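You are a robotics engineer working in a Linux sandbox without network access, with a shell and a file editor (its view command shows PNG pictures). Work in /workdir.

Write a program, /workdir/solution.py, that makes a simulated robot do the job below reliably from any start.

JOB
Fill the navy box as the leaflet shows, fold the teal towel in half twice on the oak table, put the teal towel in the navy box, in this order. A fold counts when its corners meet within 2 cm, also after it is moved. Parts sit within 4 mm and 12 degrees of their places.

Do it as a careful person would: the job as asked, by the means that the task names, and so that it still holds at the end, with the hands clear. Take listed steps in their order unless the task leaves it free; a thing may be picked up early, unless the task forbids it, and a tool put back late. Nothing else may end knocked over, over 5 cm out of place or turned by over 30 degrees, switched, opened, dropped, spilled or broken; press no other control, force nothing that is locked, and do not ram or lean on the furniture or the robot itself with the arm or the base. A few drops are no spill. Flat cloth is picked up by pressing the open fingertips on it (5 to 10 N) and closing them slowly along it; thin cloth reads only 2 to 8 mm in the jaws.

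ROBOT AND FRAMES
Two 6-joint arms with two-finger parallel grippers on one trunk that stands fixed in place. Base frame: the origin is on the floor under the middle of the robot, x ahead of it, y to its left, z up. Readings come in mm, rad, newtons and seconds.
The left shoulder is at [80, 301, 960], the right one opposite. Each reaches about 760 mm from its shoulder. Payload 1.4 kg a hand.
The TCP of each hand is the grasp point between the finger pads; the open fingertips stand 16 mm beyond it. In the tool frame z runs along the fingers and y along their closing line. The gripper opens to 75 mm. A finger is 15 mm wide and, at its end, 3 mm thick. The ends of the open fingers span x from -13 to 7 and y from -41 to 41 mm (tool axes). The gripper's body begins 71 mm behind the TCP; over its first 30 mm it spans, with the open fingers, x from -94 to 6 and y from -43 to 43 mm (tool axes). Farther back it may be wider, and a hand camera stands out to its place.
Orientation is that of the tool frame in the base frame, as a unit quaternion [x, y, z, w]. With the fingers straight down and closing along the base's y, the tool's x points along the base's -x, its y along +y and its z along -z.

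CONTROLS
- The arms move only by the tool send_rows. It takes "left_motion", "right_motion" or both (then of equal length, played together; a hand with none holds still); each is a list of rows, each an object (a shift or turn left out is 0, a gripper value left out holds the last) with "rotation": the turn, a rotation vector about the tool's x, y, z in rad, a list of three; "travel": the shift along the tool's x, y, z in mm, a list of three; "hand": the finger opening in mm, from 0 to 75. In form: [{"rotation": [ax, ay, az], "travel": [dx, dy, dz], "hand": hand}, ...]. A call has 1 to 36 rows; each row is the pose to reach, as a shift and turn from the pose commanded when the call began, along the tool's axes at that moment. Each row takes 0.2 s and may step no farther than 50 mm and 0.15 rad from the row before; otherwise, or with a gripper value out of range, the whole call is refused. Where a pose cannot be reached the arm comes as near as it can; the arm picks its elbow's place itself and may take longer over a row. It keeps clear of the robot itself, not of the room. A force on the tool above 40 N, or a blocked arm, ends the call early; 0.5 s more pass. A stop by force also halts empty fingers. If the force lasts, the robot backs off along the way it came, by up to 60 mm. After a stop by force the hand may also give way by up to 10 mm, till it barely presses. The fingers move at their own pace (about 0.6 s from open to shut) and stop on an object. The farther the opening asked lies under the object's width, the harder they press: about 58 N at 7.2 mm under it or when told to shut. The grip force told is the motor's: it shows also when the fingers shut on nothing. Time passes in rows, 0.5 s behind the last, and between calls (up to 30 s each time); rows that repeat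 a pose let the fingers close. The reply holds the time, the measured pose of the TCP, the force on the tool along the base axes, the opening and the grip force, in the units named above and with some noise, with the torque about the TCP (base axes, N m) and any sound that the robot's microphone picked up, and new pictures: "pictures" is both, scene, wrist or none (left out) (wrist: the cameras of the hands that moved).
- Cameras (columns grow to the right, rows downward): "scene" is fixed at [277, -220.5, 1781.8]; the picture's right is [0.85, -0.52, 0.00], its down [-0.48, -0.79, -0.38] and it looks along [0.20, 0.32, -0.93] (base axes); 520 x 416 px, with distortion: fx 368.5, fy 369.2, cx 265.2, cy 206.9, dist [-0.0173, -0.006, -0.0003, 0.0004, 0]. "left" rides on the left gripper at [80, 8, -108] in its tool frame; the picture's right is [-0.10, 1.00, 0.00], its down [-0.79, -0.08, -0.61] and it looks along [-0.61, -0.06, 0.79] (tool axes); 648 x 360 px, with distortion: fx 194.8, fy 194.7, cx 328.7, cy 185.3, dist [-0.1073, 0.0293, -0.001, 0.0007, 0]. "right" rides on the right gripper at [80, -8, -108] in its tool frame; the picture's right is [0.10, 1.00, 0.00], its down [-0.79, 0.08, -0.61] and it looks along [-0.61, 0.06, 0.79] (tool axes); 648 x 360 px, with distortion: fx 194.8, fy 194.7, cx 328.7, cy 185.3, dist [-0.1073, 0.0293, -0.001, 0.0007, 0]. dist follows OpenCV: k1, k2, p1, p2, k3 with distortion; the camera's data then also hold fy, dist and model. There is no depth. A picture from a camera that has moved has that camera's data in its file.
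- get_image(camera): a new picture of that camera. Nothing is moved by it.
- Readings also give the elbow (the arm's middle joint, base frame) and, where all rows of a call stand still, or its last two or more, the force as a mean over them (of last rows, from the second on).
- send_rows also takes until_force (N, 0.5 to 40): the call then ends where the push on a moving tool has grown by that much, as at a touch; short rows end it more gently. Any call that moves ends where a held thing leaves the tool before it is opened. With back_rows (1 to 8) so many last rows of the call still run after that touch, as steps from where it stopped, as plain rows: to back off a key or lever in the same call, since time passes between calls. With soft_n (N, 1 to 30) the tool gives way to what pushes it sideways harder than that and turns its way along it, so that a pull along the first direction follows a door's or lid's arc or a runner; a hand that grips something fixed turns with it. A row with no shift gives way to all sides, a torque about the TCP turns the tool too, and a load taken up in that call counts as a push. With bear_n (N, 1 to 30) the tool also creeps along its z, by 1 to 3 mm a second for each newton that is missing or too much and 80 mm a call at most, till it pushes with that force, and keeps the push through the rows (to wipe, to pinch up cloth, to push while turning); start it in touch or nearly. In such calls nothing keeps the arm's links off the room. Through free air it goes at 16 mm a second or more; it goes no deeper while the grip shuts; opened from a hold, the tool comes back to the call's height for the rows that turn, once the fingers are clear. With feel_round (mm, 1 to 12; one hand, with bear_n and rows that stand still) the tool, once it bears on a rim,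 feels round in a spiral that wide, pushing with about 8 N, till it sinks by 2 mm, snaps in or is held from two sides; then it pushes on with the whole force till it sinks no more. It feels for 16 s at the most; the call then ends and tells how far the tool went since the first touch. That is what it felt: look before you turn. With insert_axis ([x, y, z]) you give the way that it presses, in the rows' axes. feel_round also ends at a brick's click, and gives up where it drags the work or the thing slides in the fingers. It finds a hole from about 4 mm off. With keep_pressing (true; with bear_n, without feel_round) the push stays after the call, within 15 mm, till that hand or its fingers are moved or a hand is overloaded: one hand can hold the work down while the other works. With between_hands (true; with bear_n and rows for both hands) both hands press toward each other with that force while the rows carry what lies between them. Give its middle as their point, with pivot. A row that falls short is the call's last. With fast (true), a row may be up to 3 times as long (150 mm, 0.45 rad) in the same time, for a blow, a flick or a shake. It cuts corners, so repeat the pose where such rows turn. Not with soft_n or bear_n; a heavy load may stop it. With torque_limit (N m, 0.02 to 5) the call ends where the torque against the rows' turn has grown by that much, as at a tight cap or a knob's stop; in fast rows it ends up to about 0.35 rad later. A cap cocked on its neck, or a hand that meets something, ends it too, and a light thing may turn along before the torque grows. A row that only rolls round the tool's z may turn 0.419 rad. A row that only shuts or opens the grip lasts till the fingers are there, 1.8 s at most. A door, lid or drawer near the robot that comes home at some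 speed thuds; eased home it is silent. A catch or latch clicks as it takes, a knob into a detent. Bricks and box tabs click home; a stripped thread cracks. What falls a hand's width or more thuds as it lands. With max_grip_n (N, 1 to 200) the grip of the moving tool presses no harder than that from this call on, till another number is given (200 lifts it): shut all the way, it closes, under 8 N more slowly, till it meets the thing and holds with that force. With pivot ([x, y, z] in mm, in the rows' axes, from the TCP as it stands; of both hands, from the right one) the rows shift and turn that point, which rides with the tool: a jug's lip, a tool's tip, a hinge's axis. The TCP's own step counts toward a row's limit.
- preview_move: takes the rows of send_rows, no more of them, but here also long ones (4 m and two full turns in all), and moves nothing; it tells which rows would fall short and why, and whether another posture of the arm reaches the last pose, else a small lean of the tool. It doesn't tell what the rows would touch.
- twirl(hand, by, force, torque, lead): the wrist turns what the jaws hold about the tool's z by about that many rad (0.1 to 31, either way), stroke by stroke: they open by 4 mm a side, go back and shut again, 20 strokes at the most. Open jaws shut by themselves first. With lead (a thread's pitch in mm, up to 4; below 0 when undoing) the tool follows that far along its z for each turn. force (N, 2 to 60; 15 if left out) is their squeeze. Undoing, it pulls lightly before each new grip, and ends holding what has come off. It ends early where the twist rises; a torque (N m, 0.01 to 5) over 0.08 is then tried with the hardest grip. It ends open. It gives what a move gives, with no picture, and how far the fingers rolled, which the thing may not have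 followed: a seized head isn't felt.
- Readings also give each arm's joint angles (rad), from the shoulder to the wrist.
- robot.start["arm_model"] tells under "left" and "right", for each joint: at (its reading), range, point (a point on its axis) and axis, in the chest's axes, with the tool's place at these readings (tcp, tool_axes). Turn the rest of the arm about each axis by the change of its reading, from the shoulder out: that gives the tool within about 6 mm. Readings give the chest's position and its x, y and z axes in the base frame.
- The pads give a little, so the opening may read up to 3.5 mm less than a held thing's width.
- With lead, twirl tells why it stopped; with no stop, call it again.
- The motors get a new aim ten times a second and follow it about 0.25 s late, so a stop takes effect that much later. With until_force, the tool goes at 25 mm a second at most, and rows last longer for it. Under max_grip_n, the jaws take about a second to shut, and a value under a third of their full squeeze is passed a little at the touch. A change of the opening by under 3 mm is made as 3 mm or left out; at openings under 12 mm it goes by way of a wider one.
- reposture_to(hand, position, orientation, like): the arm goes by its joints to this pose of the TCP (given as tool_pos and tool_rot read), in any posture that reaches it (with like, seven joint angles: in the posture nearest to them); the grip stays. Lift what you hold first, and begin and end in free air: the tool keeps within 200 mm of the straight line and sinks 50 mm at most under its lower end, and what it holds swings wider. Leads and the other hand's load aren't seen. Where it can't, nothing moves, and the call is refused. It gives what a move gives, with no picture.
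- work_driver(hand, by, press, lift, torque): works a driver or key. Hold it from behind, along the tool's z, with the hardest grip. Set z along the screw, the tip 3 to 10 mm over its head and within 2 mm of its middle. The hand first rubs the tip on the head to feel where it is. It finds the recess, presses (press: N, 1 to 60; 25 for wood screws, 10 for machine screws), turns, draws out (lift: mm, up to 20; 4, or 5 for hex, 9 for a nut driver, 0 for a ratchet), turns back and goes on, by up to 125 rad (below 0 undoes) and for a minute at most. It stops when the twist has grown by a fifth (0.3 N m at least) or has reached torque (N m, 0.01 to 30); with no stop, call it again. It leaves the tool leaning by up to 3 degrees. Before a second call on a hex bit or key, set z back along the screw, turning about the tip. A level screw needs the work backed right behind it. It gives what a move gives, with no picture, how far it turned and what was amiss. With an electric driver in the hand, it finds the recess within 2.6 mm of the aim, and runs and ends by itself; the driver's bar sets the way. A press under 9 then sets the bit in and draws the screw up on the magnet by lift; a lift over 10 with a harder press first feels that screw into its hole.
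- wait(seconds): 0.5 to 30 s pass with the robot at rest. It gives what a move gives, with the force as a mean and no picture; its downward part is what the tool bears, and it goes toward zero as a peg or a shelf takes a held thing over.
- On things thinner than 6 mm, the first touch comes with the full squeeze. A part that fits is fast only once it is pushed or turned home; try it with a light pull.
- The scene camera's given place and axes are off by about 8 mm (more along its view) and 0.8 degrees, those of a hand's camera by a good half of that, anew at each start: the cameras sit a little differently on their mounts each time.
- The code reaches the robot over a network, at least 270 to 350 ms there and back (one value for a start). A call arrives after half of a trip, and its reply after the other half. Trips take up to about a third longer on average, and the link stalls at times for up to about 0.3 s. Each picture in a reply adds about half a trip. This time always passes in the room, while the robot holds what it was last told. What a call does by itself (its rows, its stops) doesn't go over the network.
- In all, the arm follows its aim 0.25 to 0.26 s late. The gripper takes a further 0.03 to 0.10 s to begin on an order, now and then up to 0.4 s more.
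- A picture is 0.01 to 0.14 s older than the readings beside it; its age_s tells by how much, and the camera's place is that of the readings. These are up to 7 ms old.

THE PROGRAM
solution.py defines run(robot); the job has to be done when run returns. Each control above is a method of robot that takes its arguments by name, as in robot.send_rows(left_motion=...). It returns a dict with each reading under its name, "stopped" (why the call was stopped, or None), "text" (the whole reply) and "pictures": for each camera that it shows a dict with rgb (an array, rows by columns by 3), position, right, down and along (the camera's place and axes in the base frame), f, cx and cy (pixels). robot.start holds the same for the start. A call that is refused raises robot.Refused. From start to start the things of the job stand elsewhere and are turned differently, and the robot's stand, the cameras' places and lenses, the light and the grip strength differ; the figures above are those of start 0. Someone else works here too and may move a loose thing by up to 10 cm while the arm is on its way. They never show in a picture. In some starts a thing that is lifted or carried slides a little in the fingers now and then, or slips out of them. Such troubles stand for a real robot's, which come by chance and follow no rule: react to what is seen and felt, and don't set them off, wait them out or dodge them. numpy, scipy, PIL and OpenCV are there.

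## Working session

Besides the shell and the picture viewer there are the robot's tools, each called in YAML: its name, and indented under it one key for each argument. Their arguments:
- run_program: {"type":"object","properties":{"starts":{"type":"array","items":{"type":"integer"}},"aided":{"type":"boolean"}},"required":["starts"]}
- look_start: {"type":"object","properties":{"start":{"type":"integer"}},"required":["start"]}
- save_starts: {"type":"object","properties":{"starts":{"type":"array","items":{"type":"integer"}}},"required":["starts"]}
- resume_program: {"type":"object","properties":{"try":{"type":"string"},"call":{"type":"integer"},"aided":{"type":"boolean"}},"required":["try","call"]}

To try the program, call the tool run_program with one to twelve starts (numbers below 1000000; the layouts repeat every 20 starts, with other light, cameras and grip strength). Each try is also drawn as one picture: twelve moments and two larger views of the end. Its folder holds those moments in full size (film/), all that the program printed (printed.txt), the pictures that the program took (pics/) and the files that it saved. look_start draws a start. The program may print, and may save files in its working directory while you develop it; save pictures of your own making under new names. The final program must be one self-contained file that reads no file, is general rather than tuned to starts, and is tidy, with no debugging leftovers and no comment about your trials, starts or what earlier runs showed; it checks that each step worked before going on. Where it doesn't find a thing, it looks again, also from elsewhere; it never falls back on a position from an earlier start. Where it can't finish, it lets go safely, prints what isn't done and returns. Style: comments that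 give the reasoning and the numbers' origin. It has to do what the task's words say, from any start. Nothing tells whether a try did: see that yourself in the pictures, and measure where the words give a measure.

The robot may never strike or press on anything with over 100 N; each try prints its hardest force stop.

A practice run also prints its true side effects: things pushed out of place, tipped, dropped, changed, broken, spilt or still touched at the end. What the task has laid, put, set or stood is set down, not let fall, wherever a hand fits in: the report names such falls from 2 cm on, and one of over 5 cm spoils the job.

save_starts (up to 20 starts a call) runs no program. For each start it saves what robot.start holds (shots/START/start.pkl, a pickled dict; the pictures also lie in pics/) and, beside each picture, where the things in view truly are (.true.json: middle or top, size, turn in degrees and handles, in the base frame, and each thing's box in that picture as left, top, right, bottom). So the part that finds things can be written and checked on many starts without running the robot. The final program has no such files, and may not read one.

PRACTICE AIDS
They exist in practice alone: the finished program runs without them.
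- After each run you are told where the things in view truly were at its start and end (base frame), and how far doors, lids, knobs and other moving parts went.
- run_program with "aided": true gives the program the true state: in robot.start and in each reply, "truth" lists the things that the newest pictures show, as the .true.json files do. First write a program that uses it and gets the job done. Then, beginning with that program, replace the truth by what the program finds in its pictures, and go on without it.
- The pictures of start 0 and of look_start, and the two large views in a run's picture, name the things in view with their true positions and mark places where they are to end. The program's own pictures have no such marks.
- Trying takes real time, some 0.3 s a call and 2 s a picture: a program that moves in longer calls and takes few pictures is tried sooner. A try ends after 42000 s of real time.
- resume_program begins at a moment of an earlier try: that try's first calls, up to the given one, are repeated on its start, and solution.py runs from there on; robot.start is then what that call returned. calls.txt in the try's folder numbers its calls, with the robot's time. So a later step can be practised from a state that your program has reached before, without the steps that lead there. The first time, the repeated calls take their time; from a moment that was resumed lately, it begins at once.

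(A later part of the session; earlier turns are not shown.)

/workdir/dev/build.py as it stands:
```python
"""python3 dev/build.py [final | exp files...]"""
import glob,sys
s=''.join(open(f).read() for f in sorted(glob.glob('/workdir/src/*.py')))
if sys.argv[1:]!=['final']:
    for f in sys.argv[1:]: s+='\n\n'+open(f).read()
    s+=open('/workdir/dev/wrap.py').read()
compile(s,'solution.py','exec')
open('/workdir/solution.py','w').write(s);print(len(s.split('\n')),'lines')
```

```bash
cd /workdir && python3 dev/build.py final && awk 'length>120{print FILENAME": "FNR}' solution.py; grep -n -i -E "truth|open\(|imwrite|pickle|debug|start [0-9]|run [0-9]|trial|TODO" solution.py; diff final_092.py solution.py; cp solution.py final_098.py; rm -rf src_098; cp -r src src_098
```

```text
2449 lines
269a270
> is_orange = hue((1.6, 9.0), (0.0, 1.0), 15)      # a tee in the fingers' shade: 2.3 and 0.4
1582a1584,1591
> def tee_slide(view, top):
>     """How far a held tee's head lies up the fingers from `top` (tool frame), told by its back rim."""
>     slides = np.arange(50.0)
>     rim = top + np.array([[(-6, y, -slide) for y in (-2, 0, 2)] for slide in slides])
>     orange = is_orange(view.colours(view.project(view.tool @ rim))).any(1)
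>     return slides[ndimage.binary_opening(orange, np.ones(6))].max(initial=0)  # specks behind it don't count
> 
> 
1596c1605,1609
<         return max(part.width - 4, 1.0) < self.arm.opening < part.width + 2
---
>         return 1.0 < self.arm.opening < part.width + 2
> 
>     def slid(self, part):
>         """Whether a tee's head has slid up off the pads; on them it reads 3.5 mm small at most."""
>         return not part.flat and self.arm.opening < part.width - 3.5
1653a1667,1670
>         had_slid = self.slid(part)
> 
>         def same_hold():
>             return self.held(part) and self.slid(part) == had_slid
1673c1690
<             if not self.held(part):
---
>             if not same_hold():
1681c1698
<                 return True
---
>                 return same_hold()  # else the hand may have sunk freely because the part gave way
1735,1737c1752,1759
<             if ends is not None and (self.insert(part, ends) or not self.held(part)):
<                 arm.grip(PART_OPENING)
<                 arm.move(arm.pose.raised(35), 14)
---
>             if ends is None:
>                 continue
>             if self.slid(part):
>                 ends = ends - UP * tee_slide(arm.look(), ends[0])
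>             if self.insert(part, ends) or not self.held(part):
>                 # Fingers that reach far down a tee have little room beside the next one.
>                 arm.grip(16 if self.slid(part) else PART_OPENING)
>                 arm.move(arm.pose.raised(35 - min(ends[0, 2], 0)), 14)
2228,2231c2250,2257
<         """The cost of turning the once folded towel's right end over, and the pinch for it."""
<         ends = [bed @ Pose([0, y, 0]) for y in (90, -TOWEL_SIZE[1] / 2)]
<         pinches = [Pinch(arm, 1, 2) for arm in self.rig.arms.values()]
<         options = [(sum(pinch.plan(end) for end in ends), pinch) for pinch in pinches]
---
>         """The cost of turning the once folded towel's right end over, and the pinch for it.
>         An arm that must change its lean to reach the left end would twist the flap askew."""
>         options = []
>         for arm in self.rig.arms.values():
>             pinch = Pinch(arm, 1, 2)
>             cost = pinch.plan(bed @ Pose([0, -TOWEL_SIZE[1] / 2, 0]))
>             landing = pinch.pose(pinch.spot(bed @ Pose([0, TOWEL_SIZE[1] / 2 - 2 * pinch.bite, 0])), self.TRAILING)
>             options.append((cost + 3 * norm(landing.twist_to(arm.eased(landing))[:3]), pinch))
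```

run_program:
  starts: [340,341,342,343,344,345,346,347,348,349,350,351]

```text
start 340: the program ran to its end; ended at 726 s after 383 calls; force stops 0; side effects: none; picture: runs/098_start340/film.png
truly, at the start (base frame, mm): white gift ball middle [735.0, 385.0, 761.0], turned 12.0 degrees; yellow gift ball middle [394.0, 487.0, 761.0], turned -163.0 degrees; pink gift ball middle [489.0, 522.0, 761.0], turned -95.0 degrees; orange golf tee middle [384.0, 335.0, 781.0], turned -91.0 degrees; orange golf tee middle [419.0, 336.0, 781.0], turned -91.0 degrees; orange golf tee middle [455.0, 335.0, 781.0], turned -91.0 degrees; orange golf tee middle [491.0, 335.0, 781.0], turned -91.0 degrees; silver pitch repairer middle [539.0, 333.0, 782.0], turned -91.0 degrees; red ball marker middle [589.0, 333.0, 766.0], turned -91.0 degrees; teal towel middle [502.0, 53.0, 743.0], its own corners [[360.0, 252.0, 743.0], [357.0, -129.0, 743.0], [635.0, -141.0, 743.0], [638.0, 240.0, 745.0]], 100% lying open; oak table top [690.0, 50.0, 740.0], turned -90.0 degrees; navy box top [611.0, -285.0, 746.0], turned -90.0 degrees; wooden stock block middle [491.0, 372.0, 751.0], turned -91.0 degrees; navy box middle [550.0, -285.0, 757.0], turned -90.0 degrees
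truly, at the end (base frame, mm): white gift ball middle [477.0, -210.0, 777.0], turned -129.0 degrees; yellow gift ball middle [477.0, -285.0, 777.0], turned 43.0 degrees; pink gift ball middle [477.0, -360.0, 777.0], turned 87.0 degrees; orange golf tee middle [419.0, -274.0, 781.0], turned -130.0 degrees; orange golf tee middle [419.0, -243.0, 781.0], turned -121.0 degrees; orange golf tee middle [418.0, -213.0, 781.0], turned -113.0 degrees; orange golf tee middle [419.0, -181.0, 781.0], turned -102.0 degrees; silver pitch repairer middle [417.0, -318.0, 782.0], turned -90.0 degrees; red ball marker middle [417.0, -371.0, 766.0], turned -90.0 degrees; teal towel middle [603.0, -293.0, 759.0], its own corners [[519.0, -214.0, 754.0], [517.0, -226.0, 762.0], [520.0, -221.0, 773.0], [524.0, -224.0, 749.0]], 27% lying open; oak table top [690.0, 50.0, 740.0], turned -90.0 degrees; navy box top [611.0, -285.0, 746.0], turned -90.0 degrees; wooden stock block middle [486.0, 374.0, 751.0], turned -91.0 degrees; navy box middle [550.0, -285.0, 757.0], turned -90.0 degrees
Done.

start 341: the program ran to its end; ended at 702 s after 384 calls; force stops 0; side effects: none; picture: runs/098_start341/film.png
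truly, at the start (base frame, mm): white gift ball middle [305.0, 432.0, 761.0], turned 110.0 degrees; yellow gift ball middle [629.0, 479.0, 761.0], turned 8.0 degrees; pink gift ball middle [480.0, 465.0, 773.0], turned -180.0 degrees; orange golf tee middle [369.0, 395.0, 781.0], turned -90.0 degrees; orange golf tee middle [404.0, 396.0, 781.0], turned -90.0 degrees; orange golf tee middle [440.0, 396.0, 781.0], turned -90.0 degrees; orange golf tee middle [476.0, 396.0, 781.0], turned -90.0 degrees; silver pitch repairer middle [524.0, 395.0, 782.0], turned -90.0 degrees; red ball marker middle [574.0, 395.0, 766.0], turned -90.0 degrees; teal towel middle [525.0, 139.0, 743.0], its own corners [[379.0, 335.0, 743.0], [383.0, -45.0, 743.0], [662.0, -53.0, 743.0], [658.0, 328.0, 745.0]], 100% lying open; oak table top [640.0, 100.0, 740.0], turned -90.0 degrees; navy box top [561.0, -235.0, 746.0], turned -90.0 degrees; navy box middle [500.0, -235.0, 757.0], turned -90.0 degrees; wooden stock block middle [475.0, 432.0, 751.0], turned -90.0 degrees
truly, at the end (base frame, mm): white gift ball middle [427.0, -160.0, 777.0], turned -35.0 degrees; yellow gift ball middle [427.0, -235.0, 777.0], turned -137.0 degrees; pink gift ball middle [427.0, -310.0, 777.0], turned 71.0 degrees; orange golf tee middle [369.0, -225.0, 781.0], turned -123.0 degrees; orange golf tee middle [367.0, -194.0, 781.0], turned -132.0 degrees; orange golf tee middle [369.0, -162.0, 781.0], turned -105.0 degrees; orange golf tee middle [368.0, -131.0, 781.0], turned -100.0 degrees; silver pitch repairer middle [368.0, -267.0, 782.0], turned -90.0 degrees; red ball marker middle [368.0, -321.0, 766.0], turned -89.0 degrees; teal towel middle [566.0, -249.0, 759.0], its own corners [[488.0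, -163.0, 754.0], [494.0, -166.0, 765.0], [503.0, -162.0, 773.0], [489.0, -176.0, 749.0]], 28% lying open; oak table top [640.0, 100.0, 740.0], turned -90.0 degrees; navy box top [561.0, -235.0, 746.0], turned -90.0 degrees; wooden stock block middle [470.0, 435.0, 751.0], turned -90.0 degrees; navy box middle [500.0, -235.0, 757.0], turned -90.0 degrees
Done.

start 342: the program ran to its end; ended at 720 s after 373 calls; force stops 0; side effects: none; picture: runs/098_start342/film.png
truly, at the start (base frame, mm): white gift ball middle [267.0, 434.0, 761.0], turned -61.0 degrees; yellow gift ball middle [591.0, 507.0, 761.0], turned -176.0 degrees; pink gift ball middle [339.0, 548.0, 761.0], turned 150.0 degrees; orange golf tee middle [350.0, 321.0, 781.0], turned -92.0 degrees; orange golf tee middle [386.0, 322.0, 781.0], turned -92.0 degrees; orange golf tee middle [422.0, 320.0, 781.0], turned -92.0 degrees; orange golf tee middle [458.0, 319.0, 781.0], turned -92.0 degrees; silver pitch repairer middle [506.0, 317.0, 782.0], turned -92.0 degrees; red ball marker middle [556.0, 315.0, 766.0], turned -92.0 degrees; teal towel middle [381.0, 89.0, 743.0], its own corners [[245.0, 292.0, 743.0], [230.0, -88.0, 743.0], [508.0, -109.0, 743.0], [523.0, 271.0, 745.0]], 100% lying open; oak table top [540.0, 50.0, 740.0], turned -90.0 degrees; navy box top [461.0, -285.0, 746.0], turned -90.0 degrees; navy box middle [400.0, -285.0, 757.0], turned -90.0 degrees; wooden stock block middle [458.0, 356.0, 751.0], turned -92.0 degrees
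truly, at the end (base frame, mm): white gift ball middle [327.0, -210.0, 777.0], turned 113.0 degrees; yellow gift ball middle [327.0, -285.0, 777.0], turned 56.0 degrees; pink gift ball middle [327.0, -360.0, 777.0], turned -44.0 degrees; orange golf tee middle [267.0, -275.0, 781.0], turned -82.0 degrees; orange golf tee middle [267.0, -244.0, 781.0], turned -134.0 degrees; orange golf tee middle [268.0, -213.0, 781.0], turned -121.0 degrees; orange golf tee middle [268.0, -181.0, 781.0], turned -115.0 degrees; silver pitch repairer middle [269.0, -317.0, 782.0], turned -90.0 degrees; red ball marker middle [268.0, -371.0, 766.0], turned -90.0 degrees; teal towel middle [461.0, -297.0, 759.0], its own corners [[391.0, -206.0, 753.0], [384.0, -221.0, 767.0], [380.0, -226.0, 771.0], [389.0, -218.0, 749.0]], 27% lying open; oak table top [540.0, 50.0, 740.0], turned -90.0 degrees; navy box top [461.0, -285.0, 746.0], turned -90.0 degrees; navy box middle [400.0, -285.0, 757.0], turned -90.0 degrees; wooden stock block middle [457.0, 358.0, 751.0], turned -92.0 degrees
Done.

start 343: the program ran to its end; ended at 685 s after 368 calls; force stops 0; side effects: none; picture: runs/098_start343/film.png
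truly, at the start (base frame, mm): white gift ball middle [634.0, 341.0, 761.0], turned -126.0 degrees; yellow gift ball middle [635.0, 433.0, 761.0], turned 81.0 degrees; pink gift ball middle [538.0, 486.0, 761.0], turned 173.0 degrees; orange golf tee middle [349.0, 337.0, 781.0], turned -92.0 degrees; orange golf tee middle [384.0, 337.0, 781.0], turned -92.0 degrees; orange golf tee middle [420.0, 335.0, 781.0], turned -92.0 degrees; orange golf tee middle [456.0, 334.0, 781.0], turned -92.0 degrees; silver pitch repairer middle [504.0, 331.0, 782.0], turned -92.0 degrees; red ball marker middle [554.0, 329.0, 766.0], turned -92.0 degrees; teal towel middle [476.0, 81.0, 743.0], its own corners [[322.0, 271.0, 743.0], [342.0, -109.0, 743.0], [620.0, -105.0, 743.0], [601.0, 275.0, 745.0]], 100% lying open; oak table top [640.0, 50.0, 740.0], turned -90.0 degrees; navy box top [561.0, -285.0, 746.0], turned -90.0 degrees; wooden stock block middle [457.0, 370.0, 751.0], turned -92.0 degrees; navy box middle [500.0, -285.0, 757.0], turned -90.0 degrees
truly, at the end (base frame, mm): white gift ball middle [427.0, -210.0, 777.0], turned 104.0 degrees; yellow gift ball middle [427.0, -285.0, 777.0], turned -67.0 degrees; pink gift ball middle [427.0, -360.0, 777.0], turned 1.0 degrees; orange golf tee middle [368.0, -275.0, 781.0], turned -129.0 degrees; orange golf tee middle [368.0, -245.0, 781.0], turned -122.0 degrees; orange golf tee middle [368.0, -213.0, 781.0], turned -111.0 degrees; orange golf tee middle [366.0, -181.0, 781.0], turned -105.0 degrees; silver pitch repairer middle [368.0, -317.0, 782.0], turned -90.0 degrees; red ball marker middle [368.0, -372.0, 766.0], turned -90.0 degrees; teal towel middle [553.0, -291.0, 759.0], its own corners [[471.0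, -210.0, 754.0], [473.0, -211.0, 767.0], [471.0, -222.0, 771.0], [476.0, -221.0, 749.0]], 27% lying open; oak table top [640.0, 50.0, 740.0], turned -90.0 degrees; navy box top [561.0, -285.0, 746.0], turned -90.0 degrees; wooden stock block middle [456.0, 372.0, 751.0], turned -92.0 degrees; navy box middle [500.0, -285.0, 757.0], turned -90.0 degrees
Done.

start 344: the program ran to its end; ended at 802 s after 435 calls; force stops 0; side effects: none; picture: runs/098_start344/film.png
truly, at the start (base frame, mm): white gift ball middle [363.0, 558.0, 761.0], turned 81.0 degrees; yellow gift ball middle [232.0, 397.0, 761.0], turned -93.0 degrees; pink gift ball middle [465.0, 548.0, 761.0], turned 68.0 degrees; orange golf tee middle [297.0, 391.0, 781.0], turned -98.0 degrees; orange golf tee middle [332.0, 387.0, 781.0], turned -98.0 degrees; orange golf tee middle [368.0, 383.0, 781.0], turned -98.0 degrees; orange golf tee middle [403.0, 378.0, 781.0], turned -98.0 degrees; silver pitch repairer middle [451.0, 370.0, 782.0], turned -98.0 degrees; red ball marker middle [500.0, 364.0, 766.0], turned -98.0 degrees; teal towel middle [363.0, 115.0, 743.0], its own corners [[207.0, 303.0, 743.0], [231.0, -76.0, 743.0], [510.0, -69.0, 743.0], [485.0, 311.0, 745.0]], 100% lying open; oak table top [540.0, 100.0, 740.0], turned -90.0 degrees; navy box top [461.0, -235.0, 746.0], turned -90.0 degrees; wooden stock block middle [407.0, 414.0, 751.0], turned -98.0 degrees; navy box middle [400.0, -235.0, 757.0], turned -90.0 degrees; leaflet middle [702.0, 101.0, 873.0], turned -86.0 degrees
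truly, at the end (base frame, mm): white gift ball middle [327.0, -160.0, 777.0], turned -73.0 degrees; yellow gift ball middle [327.0, -235.0, 777.0], turned 115.0 degrees; pink gift ball middle [327.0, -310.0, 777.0], turned -105.0 degrees; orange golf tee middle [267.0, -225.0, 781.0], turned -75.0 degrees; orange golf tee middle [269.0, -194.0, 781.0], turned -159.0 degrees; orange golf tee middle [269.0, -163.0, 781.0], turned -116.0 degrees; orange golf tee middle [269.0, -131.0, 781.0], turned -104.0 degrees; silver pitch repairer middle [267.0, -267.0, 782.0], turned -90.0 degrees; red ball marker middle [267.0, -321.0, 766.0], turned -90.0 degrees; teal towel middle [471.0, -241.0, 759.0], its own corners [[408.0, -144.0, 753.0], [408.0, -149.0, 767.0], [407.0, -152.0, 772.0], [404.0, -158.0, 749.0]], 27% lying open; oak table top [540.0, 100.0, 740.0], turned -90.0 degrees; navy box top [461.0, -235.0, 746.0], turned -90.0 degrees; wooden stock block middle [406.0, 419.0, 751.0], turned -97.0 degrees; navy box middle [400.0, -235.0, 757.0], turned -90.0 degrees
Done.

start 345: the program ran to its end; ended at 716 s after 368 calls; force stops 0; side effects: none; picture: runs/098_start345/film.png
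truly, at the start (base frame, mm): white gift ball middle [637.0, 289.0, 761.0], turned -104.0 degrees; yellow gift ball middle [678.0, 412.0, 761.0], turned -31.0 degrees; pink gift ball middle [405.0, 460.0, 761.0], turned -106.0 degrees; orange golf tee middle [369.0, 295.0, 781.0], turned -90.0 degrees; orange golf tee middle [404.0, 296.0, 781.0], turned -90.0 degrees; orange golf tee middle [440.0, 296.0, 781.0], turned -90.0 degrees; orange golf tee middle [476.0, 296.0, 781.0], turned -90.0 degrees; silver pitch repairer middle [524.0, 295.0, 782.0], turned -90.0 degrees; red ball marker middle [574.0, 295.0, 766.0], turned -90.0 degrees; teal towel middle [528.0, 9.0, 743.0], its own corners [[384.0, 207.0, 743.0], [385.0, -174.0, 743.0], [663.0, -184.0, 743.0], [662.0, 197.0, 745.0]], 100% lying open; oak table top [640.0, 0.0, 740.0], turned -90.0 degrees; navy box top [561.0, -335.0, 746.0], turned -90.0 degrees; wooden stock block middle [475.0, 332.0, 751.0], turned -90.0 degrees; navy box middle [500.0, -335.0, 757.0], turned -90.0 degrees
truly, at the end (base frame, mm): white gift ball middle [427.0, -260.0, 777.0], turned 120.0 degrees; yellow gift ball middle [427.0, -335.0, 777.0], turned 162.0 degrees; pink gift ball middle [427.0, -410.0, 777.0], turned 69.0 degrees; orange golf tee middle [369.0, -326.0, 781.0], turned -135.0 degrees; orange golf tee middle [367.0, -294.0, 781.0], turned -125.0 degrees; orange golf tee middle [368.0, -263.0, 781.0], turned -117.0 degrees; orange golf tee middle [369.0, -231.0, 781.0], turned -107.0 degrees; silver pitch repairer middle [368.0, -367.0, 782.0], turned -90.0 degrees; red ball marker middle [367.0, -423.0, 766.0], turned -90.0 degrees; teal towel middle [562.0, -342.0, 758.0], its own corners [[490.0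, -254.0, 754.0], [486.0, -258.0, 764.0], [488.0, -262.0, 771.0], [491.0, -266.0, 749.0]], 27% lying open; oak table top [640.0, 0.0, 740.0], turned -90.0 degrees; navy box top [561.0, -335.0, 746.0], turned -90.0 degrees; navy box middle [500.0, -335.0, 757.0], turned -90.0 degrees; wooden stock block middle [475.0, 334.0, 751.0], turned -90.0 degrees
Done.

start 346: the program ran to its end; ended at 709 s after 367 calls; force stops 0; side effects: none; picture: runs/098_start346/film.png
truly, at the start (base frame, mm): white gift ball middle [732.0, 383.0, 761.0], turned -121.0 degrees; yellow gift ball middle [488.0, 523.0, 761.0], turned -53.0 degrees; pink gift ball middle [414.0, 453.0, 761.0], turned 97.0 degrees; orange golf tee middle [369.0, 295.0, 781.0], turned -90.0 degrees; orange golf tee middle [404.0, 296.0, 781.0], turned -90.0 degrees; orange golf tee middle [440.0, 296.0, 781.0], turned -90.0 degrees; orange golf tee middle [476.0, 296.0, 781.0], turned -90.0 degrees; silver pitch repairer middle [524.0, 295.0, 782.0], turned -90.0 degrees; red ball marker middle [574.0, 295.0, 766.0], turned -90.0 degrees; teal towel middle [514.0, 6.0, 743.0], its own corners [[382.0, 212.0, 743.0], [360.0, -168.0, 743.0], [637.0, -194.0, 743.0], [659.0, 185.0, 745.0]], 100% lying open; oak table top [640.0, 0.0, 740.0], turned -90.0 degrees; navy box top [561.0, -335.0, 746.0], turned -90.0 degrees; wooden stock block middle [475.0, 332.0, 751.0], turned -90.0 degrees; navy box middle [500.0, -335.0, 757.0], turned -90.0 degrees
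truly, at the end (base frame, mm): white gift ball middle [427.0, -260.0, 777.0], turned 110.0 degrees; yellow gift ball middle [427.0, -335.0, 777.0], turned 137.0 degrees; pink gift ball middle [427.0, -410.0, 777.0], turned -78.0 degrees; orange golf tee middle [369.0, -324.0, 781.0], turned -128.0 degrees; orange golf tee middle [369.0, -294.0, 781.0], turned -125.0 degrees; orange golf tee middle [369.0, -262.0, 781.0], turned -112.0 degrees; orange golf tee middle [368.0, -233.0, 781.0], turned -110.0 degrees; silver pitch repairer middle [368.0, -368.0, 782.0], turned -90.0 degrees; red ball marker middle [367.0, -422.0, 766.0], turned -90.0 degrees; teal towel middle [564.0, -344.0, 759.0], its own corners [[497.0, -255.0, 754.0], [493.0, -254.0, 766.0], [490.0, -260.0, 769.0], [497.0, -265.0, 749.0]], 27% lying open; oak table top [640.0, 0.0, 740.0], turned -90.0 degrees; navy box top [561.0, -335.0, 746.0], turned -90.0 degrees; navy box middle [500.0, -335.0, 757.0], turned -90.0 degrees; wooden stock block middle [475.0, 334.0, 751.0], turned -89.0 degrees
Done.

start 347: the program ran to its end; ended at 659 s after 318 calls; force stops 0; side effects: none; picture: runs/098_start347/film.png
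truly, at the start (base frame, mm): white gift ball middle [679.0, 73.0, 761.0], turned -90.0 degrees; yellow gift ball middle [656.0, -32.0, 761.0], turned 56.0 degrees; pink gift ball middle [440.0, 84.0, 761.0], turned -15.0 degrees; orange golf tee middle [280.0, -72.0, 781.0], turned -88.0 degrees; orange golf tee middle [315.0, -70.0, 781.0], turned -88.0 degrees; orange golf tee middle [351.0, -68.0, 781.0], turned -88.0 degrees; orange golf tee middle [387.0, -67.0, 781.0], turned -88.0 degrees; silver pitch repairer middle [435.0, -66.0, 782.0], turned -88.0 degrees; red ball marker middle [485.0, -63.0, 766.0], turned -88.0 degrees; teal towel middle [434.0, -338.0, 743.0], its own corners [[302.0, -132.0, 743.0], [281.0, -513.0, 743.0], [559.0, -538.0, 743.0], [579.0, -158.0, 745.0]], 100% lying open; oak table top [590.0, -350.0, 740.0], turned -90.0 degrees; navy box top [511.0, -685.0, 746.0], turned -90.0 degrees; wooden stock block middle [384.0, -30.0, 751.0], turned -88.0 degrees; navy box middle [450.0, -685.0, 757.0], turned -90.0 degrees
truly, at the end (base frame, mm): white gift ball middle [377.0, -610.0, 777.0], turned 107.0 degrees; yellow gift ball middle [377.0, -685.0, 777.0], turned 82.0 degrees; pink gift ball middle [377.0, -760.0, 777.0], turned -85.0 degrees; orange golf tee middle [316.0, -676.0, 781.0], turned -156.0 degrees; orange golf tee middle [318.0, -644.0, 781.0], turned 180.0 degrees; orange golf tee middle [319.0, -613.0, 781.0], turned -174.0 degrees; orange golf tee middle [318.0, -581.0, 781.0], turned -167.0 degrees; silver pitch repairer middle [317.0, -717.0, 782.0], turned 90.0 degrees; teal towel middle [502.0, -690.0, 759.0], its own corners [[419.0, -611.0, 754.0], [418.0, -614.0, 766.0], [422.0, -620.0, 772.0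], [421.0, -618.0, 749.0]], 27% lying open; oak table top [590.0, -350.0, 740.0], turned -90.0 degrees; navy box top [511.0, -685.0, 746.0], turned -90.0 degrees; navy box middle [450.0, -685.0, 757.0], turned -90.0 degrees
Done.

start 348: the program ran to its end; ended at 698 s after 365 calls; force stops 0; side effects: none; picture: runs/098_start348/film.png
truly, at the start (base frame, mm): white gift ball middle [649.0, 503.0, 761.0], turned -113.0 degrees; yellow gift ball middle [612.0, 366.0, 761.0], turned -71.0 degrees; pink gift ball middle [415.0, 590.0, 761.0], turned 15.0 degrees; orange golf tee middle [315.0, 341.0, 781.0], turned -90.0 degrees; orange golf tee middle [350.0, 342.0, 781.0], turned -90.0 degrees; orange golf tee middle [386.0, 342.0, 781.0], turned -90.0 degrees; orange golf tee middle [422.0, 342.0, 781.0], turned -90.0 degrees; silver pitch repairer middle [470.0, 341.0, 782.0], turned -90.0 degrees; red ball marker middle [520.0, 341.0, 766.0], turned -90.0 degrees; teal towel middle [506.0, 89.0, 743.0], its own corners [[352.0, 279.0, 743.0], [372.0, -101.0, 743.0], [651.0, -96.0, 743.0], [630.0, 284.0, 745.0]], 100% lying open; oak table top [590.0, 50.0, 740.0], turned -90.0 degrees; navy box top [511.0, -285.0, 746.0], turned -90.0 degrees; wooden stock block middle [421.0, 379.0, 751.0], turned -90.0 degrees; navy box middle [450.0, -285.0, 757.0], turned -90.0 degrees
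truly, at the end (base frame, mm): white gift ball middle [377.0, -210.0, 777.0], turned 106.0 degrees; yellow gift ball middle [377.0, -285.0, 777.0], turned 143.0 degrees; pink gift ball middle [377.0, -360.0, 777.0], turned 169.0 degrees; orange golf tee middle [319.0, -276.0, 781.0], turned -130.0 degrees; orange golf tee middle [318.0, -245.0, 781.0], turned -122.0 degrees; orange golf tee middle [318.0, -214.0, 781.0], turned -111.0 degrees; orange golf tee middle [318.0, -181.0, 781.0], turned -102.0 degrees; silver pitch repairer middle [319.0, -317.0, 782.0], turned -90.0 degrees; red ball marker middle [317.0, -373.0, 766.0], turned -90.0 degrees; teal towel middle [505.0, -292.0, 759.0], its own corners [[438.0, -200.0, 754.0], [433.0, -204.0, 766.0], [429.0, -212.0, 771.0], [438.0, -210.0, 749.0]], 28% lying open; oak table top [590.0, 50.0, 740.0], turned -90.0 degrees; navy box top [511.0, -285.0, 746.0], turned -90.0 degrees; wooden stock block middle [420.0, 381.0, 751.0], turned -90.0 degrees; navy box middle [450.0, -285.0, 757.0], turned -90.0 degrees
Done.

start 349: the program ran to its end; ended at 689 s after 363 calls; force stops 0; side effects: none; picture: runs/098_start349/film.png
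truly, at the start (base frame, mm): white gift ball middle [271.0, 455.0, 761.0], turned -138.0 degrees; yellow gift ball middle [720.0, 427.0, 761.0], turned 55.0 degrees; pink gift ball middle [629.0, 578.0, 761.0], turned 149.0 degrees; orange golf tee middle [325.0, 369.0, 781.0], turned -88.0 degrees; orange golf tee middle [360.0, 371.0, 781.0], turned -88.0 degrees; orange golf tee middle [396.0, 373.0, 781.0], turned -88.0 degrees; orange golf tee middle [432.0, 374.0, 781.0], turned -88.0 degrees; silver pitch repairer middle [480.0, 375.0, 782.0], turned -88.0 degrees; red ball marker middle [530.0, 377.0, 766.0], turned -88.0 degrees; teal towel middle [406.0, 129.0, 743.0], its own corners [[248.0, 315.0, 743.0], [277.0, -64.0, 743.0], [555.0, -53.0, 743.0], [526.0, 326.0, 745.0]], 100% lying open; oak table top [590.0, 100.0, 740.0], turned -90.0 degrees; navy box top [511.0, -235.0, 746.0], turned -90.0 degrees; wooden stock block middle [429.0, 411.0, 751.0], turned -88.0 degrees; navy box middle [450.0, -235.0, 757.0], turned -90.0 degrees
truly, at the end (base frame, mm): white gift ball middle [377.0, -160.0, 777.0], turned 57.0 degrees; yellow gift ball middle [377.0, -235.0, 777.0], turned -81.0 degrees; pink gift ball middle [377.0, -310.0, 777.0], turned -67.0 degrees; orange golf tee middle [318.0, -226.0, 781.0], turned -157.0 degrees; orange golf tee middle [319.0, -194.0, 781.0], turned -118.0 degrees; orange golf tee middle [318.0, -164.0, 781.0], turned -108.0 degrees; orange golf tee middle [317.0, -131.0, 781.0], turned -99.0 degrees; silver pitch repairer middle [318.0, -268.0, 782.0], turned -90.0 degrees; red ball marker middle [318.0, -321.0, 766.0], turned -90.0 degrees; teal towel middle [523.0, -244.0, 759.0], its own corners [[460.0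, -146.0, 755.0], [467.0, -151.0, 766.0], [463.0, -156.0, 771.0], [459.0, -151.0, 749.0]], 27% lying open; oak table top [590.0, 100.0, 740.0], turned -90.0 degrees; navy box top [511.0, -235.0, 746.0], turned -90.0 degrees; wooden stock block middle [429.0, 413.0, 751.0], turned -88.0 degrees; navy box middle [450.0, -235.0, 757.0], turned -90.0 degrees
Done.

start 350: the program ran to its end; ended at 696 s after 372 calls; force stops 0; side effects: none; picture: runs/098_start350/film.png
truly, at the start (base frame, mm): white gift ball middle [520.0, 449.0, 761.0], turned -154.0 degrees; yellow gift ball middle [711.0, 340.0, 761.0], turned -168.0 degrees; pink gift ball middle [628.0, 257.0, 761.0], turned -13.0 degrees; orange golf tee middle [351.0, 289.0, 781.0], turned -92.0 degrees; orange golf tee middle [387.0, 290.0, 781.0], turned -92.0 degrees; orange golf tee middle [423.0, 288.0, 781.0], turned -92.0 degrees; orange golf tee middle [459.0, 287.0, 781.0], turned -92.0 degrees; silver pitch repairer middle [506.0, 285.0, 782.0], turned -92.0 degrees; red ball marker middle [557.0, 283.0, 766.0], turned -92.0 degrees; teal towel middle [558.0, 37.0, 743.0], its own corners [[421.0, 239.0, 743.0], [409.0, -141.0, 743.0], [686.0, -160.0, 743.0], [699.0, 220.0, 745.0]], 100% lying open; oak table top [640.0, 0.0, 740.0], turned -90.0 degrees; navy box top [561.0, -335.0, 746.0], turned -90.0 degrees; wooden stock block middle [458.0, 324.0, 751.0], turned -92.0 degrees; navy box middle [500.0, -335.0, 757.0], turned -90.0 degrees
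truly, at the end (base frame, mm): white gift ball middle [427.0, -260.0, 777.0], turned 107.0 degrees; yellow gift ball middle [427.0, -335.0, 777.0], turned -179.0 degrees; pink gift ball middle [427.0, -410.0, 777.0], turned -40.0 degrees; orange golf tee middle [368.0, -325.0, 781.0], turned -161.0 degrees; orange golf tee middle [368.0, -294.0, 781.0], turned -152.0 degrees; orange golf tee middle [367.0, -264.0, 781.0], turned -138.0 degrees; orange golf tee middle [369.0, -232.0, 781.0], turned -130.0 degrees; silver pitch repairer middle [368.0, -368.0, 782.0], turned -90.0 degrees; red ball marker middle [368.0, -422.0, 766.0], turned -90.0 degrees; teal towel middle [568.0, -347.0, 759.0], its own corners [[503.0, -254.0, 754.0], [504.0, -254.0, 767.0], [501.0, -259.0, 770.0], [504.0, -264.0, 749.0]], 27% lying open; oak table top [640.0, 0.0, 740.0], turned -90.0 degrees; navy box top [561.0, -335.0, 746.0], turned -90.0 degrees; navy box middle [500.0, -335.0, 757.0], turned -90.0 degrees; wooden stock block middle [457.0, 325.0, 751.0], turned -91.0 degrees
Done.

start 351: the program ran to its end; ended at 705 s after 367 calls; force stops 0; side effects: none; picture: runs/098_start351/film.png
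truly, at the start (base frame, mm): white gift ball middle [678.0, 444.0, 761.0], turned 19.0 degrees; yellow gift ball middle [605.0, 315.0, 761.0], turned 119.0 degrees; pink gift ball middle [340.0, 525.0, 761.0], turned 150.0 degrees; orange golf tee middle [319.0, 345.0, 781.0], turned -90.0 degrees; orange golf tee middle [354.0, 346.0, 781.0], turned -90.0 degrees; orange golf tee middle [390.0, 346.0, 781.0], turned -90.0 degrees; orange golf tee middle [426.0, 346.0, 781.0], turned -90.0 degrees; silver pitch repairer middle [474.0, 345.0, 782.0], turned -90.0 degrees; red ball marker middle [524.0, 345.0, 766.0], turned -90.0 degrees; teal towel middle [451.0, 53.0, 743.0], its own corners [[308.0, 251.0, 743.0], [307.0, -129.0, 743.0], [585.0, -140.0, 743.0], [586.0, 240.0, 745.0]], 100% lying open; oak table top [590.0, 50.0, 740.0], turned -90.0 degrees; navy box top [511.0, -285.0, 746.0], turned -90.0 degrees; wooden stock block middle [425.0, 382.0, 751.0], turned -90.0 degrees; navy box middle [450.0, -285.0, 757.0], turned -90.0 degrees
truly, at the end (base frame, mm): white gift ball middle [377.0, -210.0, 777.0], turned 149.0 degrees; yellow gift ball middle [377.0, -285.0, 777.0], turned -22.0 degrees; pink gift ball middle [377.0, -360.0, 777.0], turned -41.0 degrees; orange golf tee middle [318.0, -276.0, 781.0], turned -126.0 degrees; orange golf tee middle [319.0, -245.0, 781.0], turned -113.0 degrees; orange golf tee middle [318.0, -213.0, 781.0], turned -105.0 degrees; orange golf tee middle [318.0, -182.0, 781.0], turned -97.0 degrees; silver pitch repairer middle [317.0, -318.0, 782.0], turned -90.0 degrees; red ball marker middle [318.0, -371.0, 766.0], turned -90.0 degrees; teal towel middle [509.0, -294.0, 759.0], its own corners [[439.0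, -203.0, 754.0], [436.0, -207.0, 765.0], [438.0, -214.0, 771.0], [442.0, -212.0, 749.0]], 27% lying open; oak table top [590.0, 50.0, 740.0], turned -90.0 degrees; navy box top [511.0, -285.0, 746.0], turned -90.0 degrees; wooden stock block middle [426.0, 384.0, 751.0], turned -90.0 degrees; navy box middle [450.0, -285.0, 757.0], turned -90.0 degrees
Done.
```

```bash
cd /workdir && cmp solution.py final_098.py && echo same && wc -l solution.py && ls && ls -d runs/* 2>/dev/null | tail -15
```

```text
same
2448 solution.py
dev
exp
final_086.py
final_092.py
final_098.py
pics
runs
shots
solution.py
src
src_071
src_085
src_086
src_092
src_098
src_flip
src_ridge
start0
view
runs/097_start2
runs/097_start314
runs/097_start7
runs/098_start340
runs/098_start341
runs/098_start342
runs/098_start343
runs/098_start344
runs/098_start345
runs/098_start346
runs/098_start347
runs/098_start348
runs/098_start349
runs/098_start350
runs/098_start351
```

```bash
cd /workdir && cat dev/tops.py && cat dev/mp.py && ls src && wc -l src/*
```

```text
"""python3 dev/tops.py R_S ... : rectified overviews (strip, stack) from a final-build run's pics"""
from lib import *
def pic(f):
    j=json.load(open(f[:-4]+'.json'));j['rgb']=cv2.imread(f)[...,::-1];return View('x',j)
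rows=[]
for a in sys.argv[1:]:
    r,s=a.split('_');got={}
    for f in sorted(glob.glob(f'/workdir/runs/{r}_start{s}/pics/*t.png'))[-22:]:
        v=pic(f)
        if v.pose.p[2]<1040: continue
        o=cloth_outline(v)
        if o is None: continue
        k='open' if o[1][0]>220 else 'strip' if o[1][1]>280 else 'stack'
        if k!='open': got.setdefault(k,(v,o,f))
    ims=[]
    for k,w in(('strip',215),('stack',125)):
        v,o,f=got[k];im=top(v,Pose(o[0].p),10,(-100,100),(-w,w),1.15)
        ims.append(lab(np.rot90(im).copy(),a+' '+f.split('/')[-1][:5]))
    rows.append(np.hstack(ims))
mont(rows,2)
"""python3 dev/mp.py rundir cols scale name name ... -> view/a.png from a run's pics/"""
import cv2,sys,numpy as np
d,cols,sc=sys.argv[1],int(sys.argv[2]),float(sys.argv[3]);ims=[]
for n in sys.argv[4:]:
    im=cv2.imread(f'/workdir/runs/{d}/pics/{n}.png');im=cv2.resize(im,None,fx=sc,fy=sc,interpolation=cv2.INTER_CUBIC)
    cv2.putText(im,n,(5,20),0,.6,(0,0,255),2);ims.append(im)
while len(ims)%cols: ims.append(ims[0]*0)
cv2.imwrite('/workdir/view/a.png',np.vstack([np.hstack(ims[i:i+cols]) for i in range(0,len(ims),cols)]))
00_head.py
10_geometry.py
20_view.py
25_things.py
30_survey.py
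35_find.py
40_rig.py
50_bench.py
60_balls.py
65_parts.py
70_block.py
75_cloth.py
80_towel.py
90_run.py
    14 src/00_head.py
   160 src/10_geometry.py
   256 src/20_view.py
    79 src/25_things.py
   203 src/30_survey.py
   128 src/35_find.py
   254 src/40_rig.py
   237 src/50_bench.py
   138 src/60_balls.py
   293 src/65_parts.py
   168 src/70_block.py
   214 src/75_cloth.py
   270 src/80_towel.py
    34 src/90_run.py
  2448 total
```

```bash
cd /workdir; python3 dev/tops.py 098_342 098_341 098_340 098_347 098_344 098_349; ls runs/098_start347
```

```text
calls.txt
film
film.png
pics
printed.txt
solution.py
```

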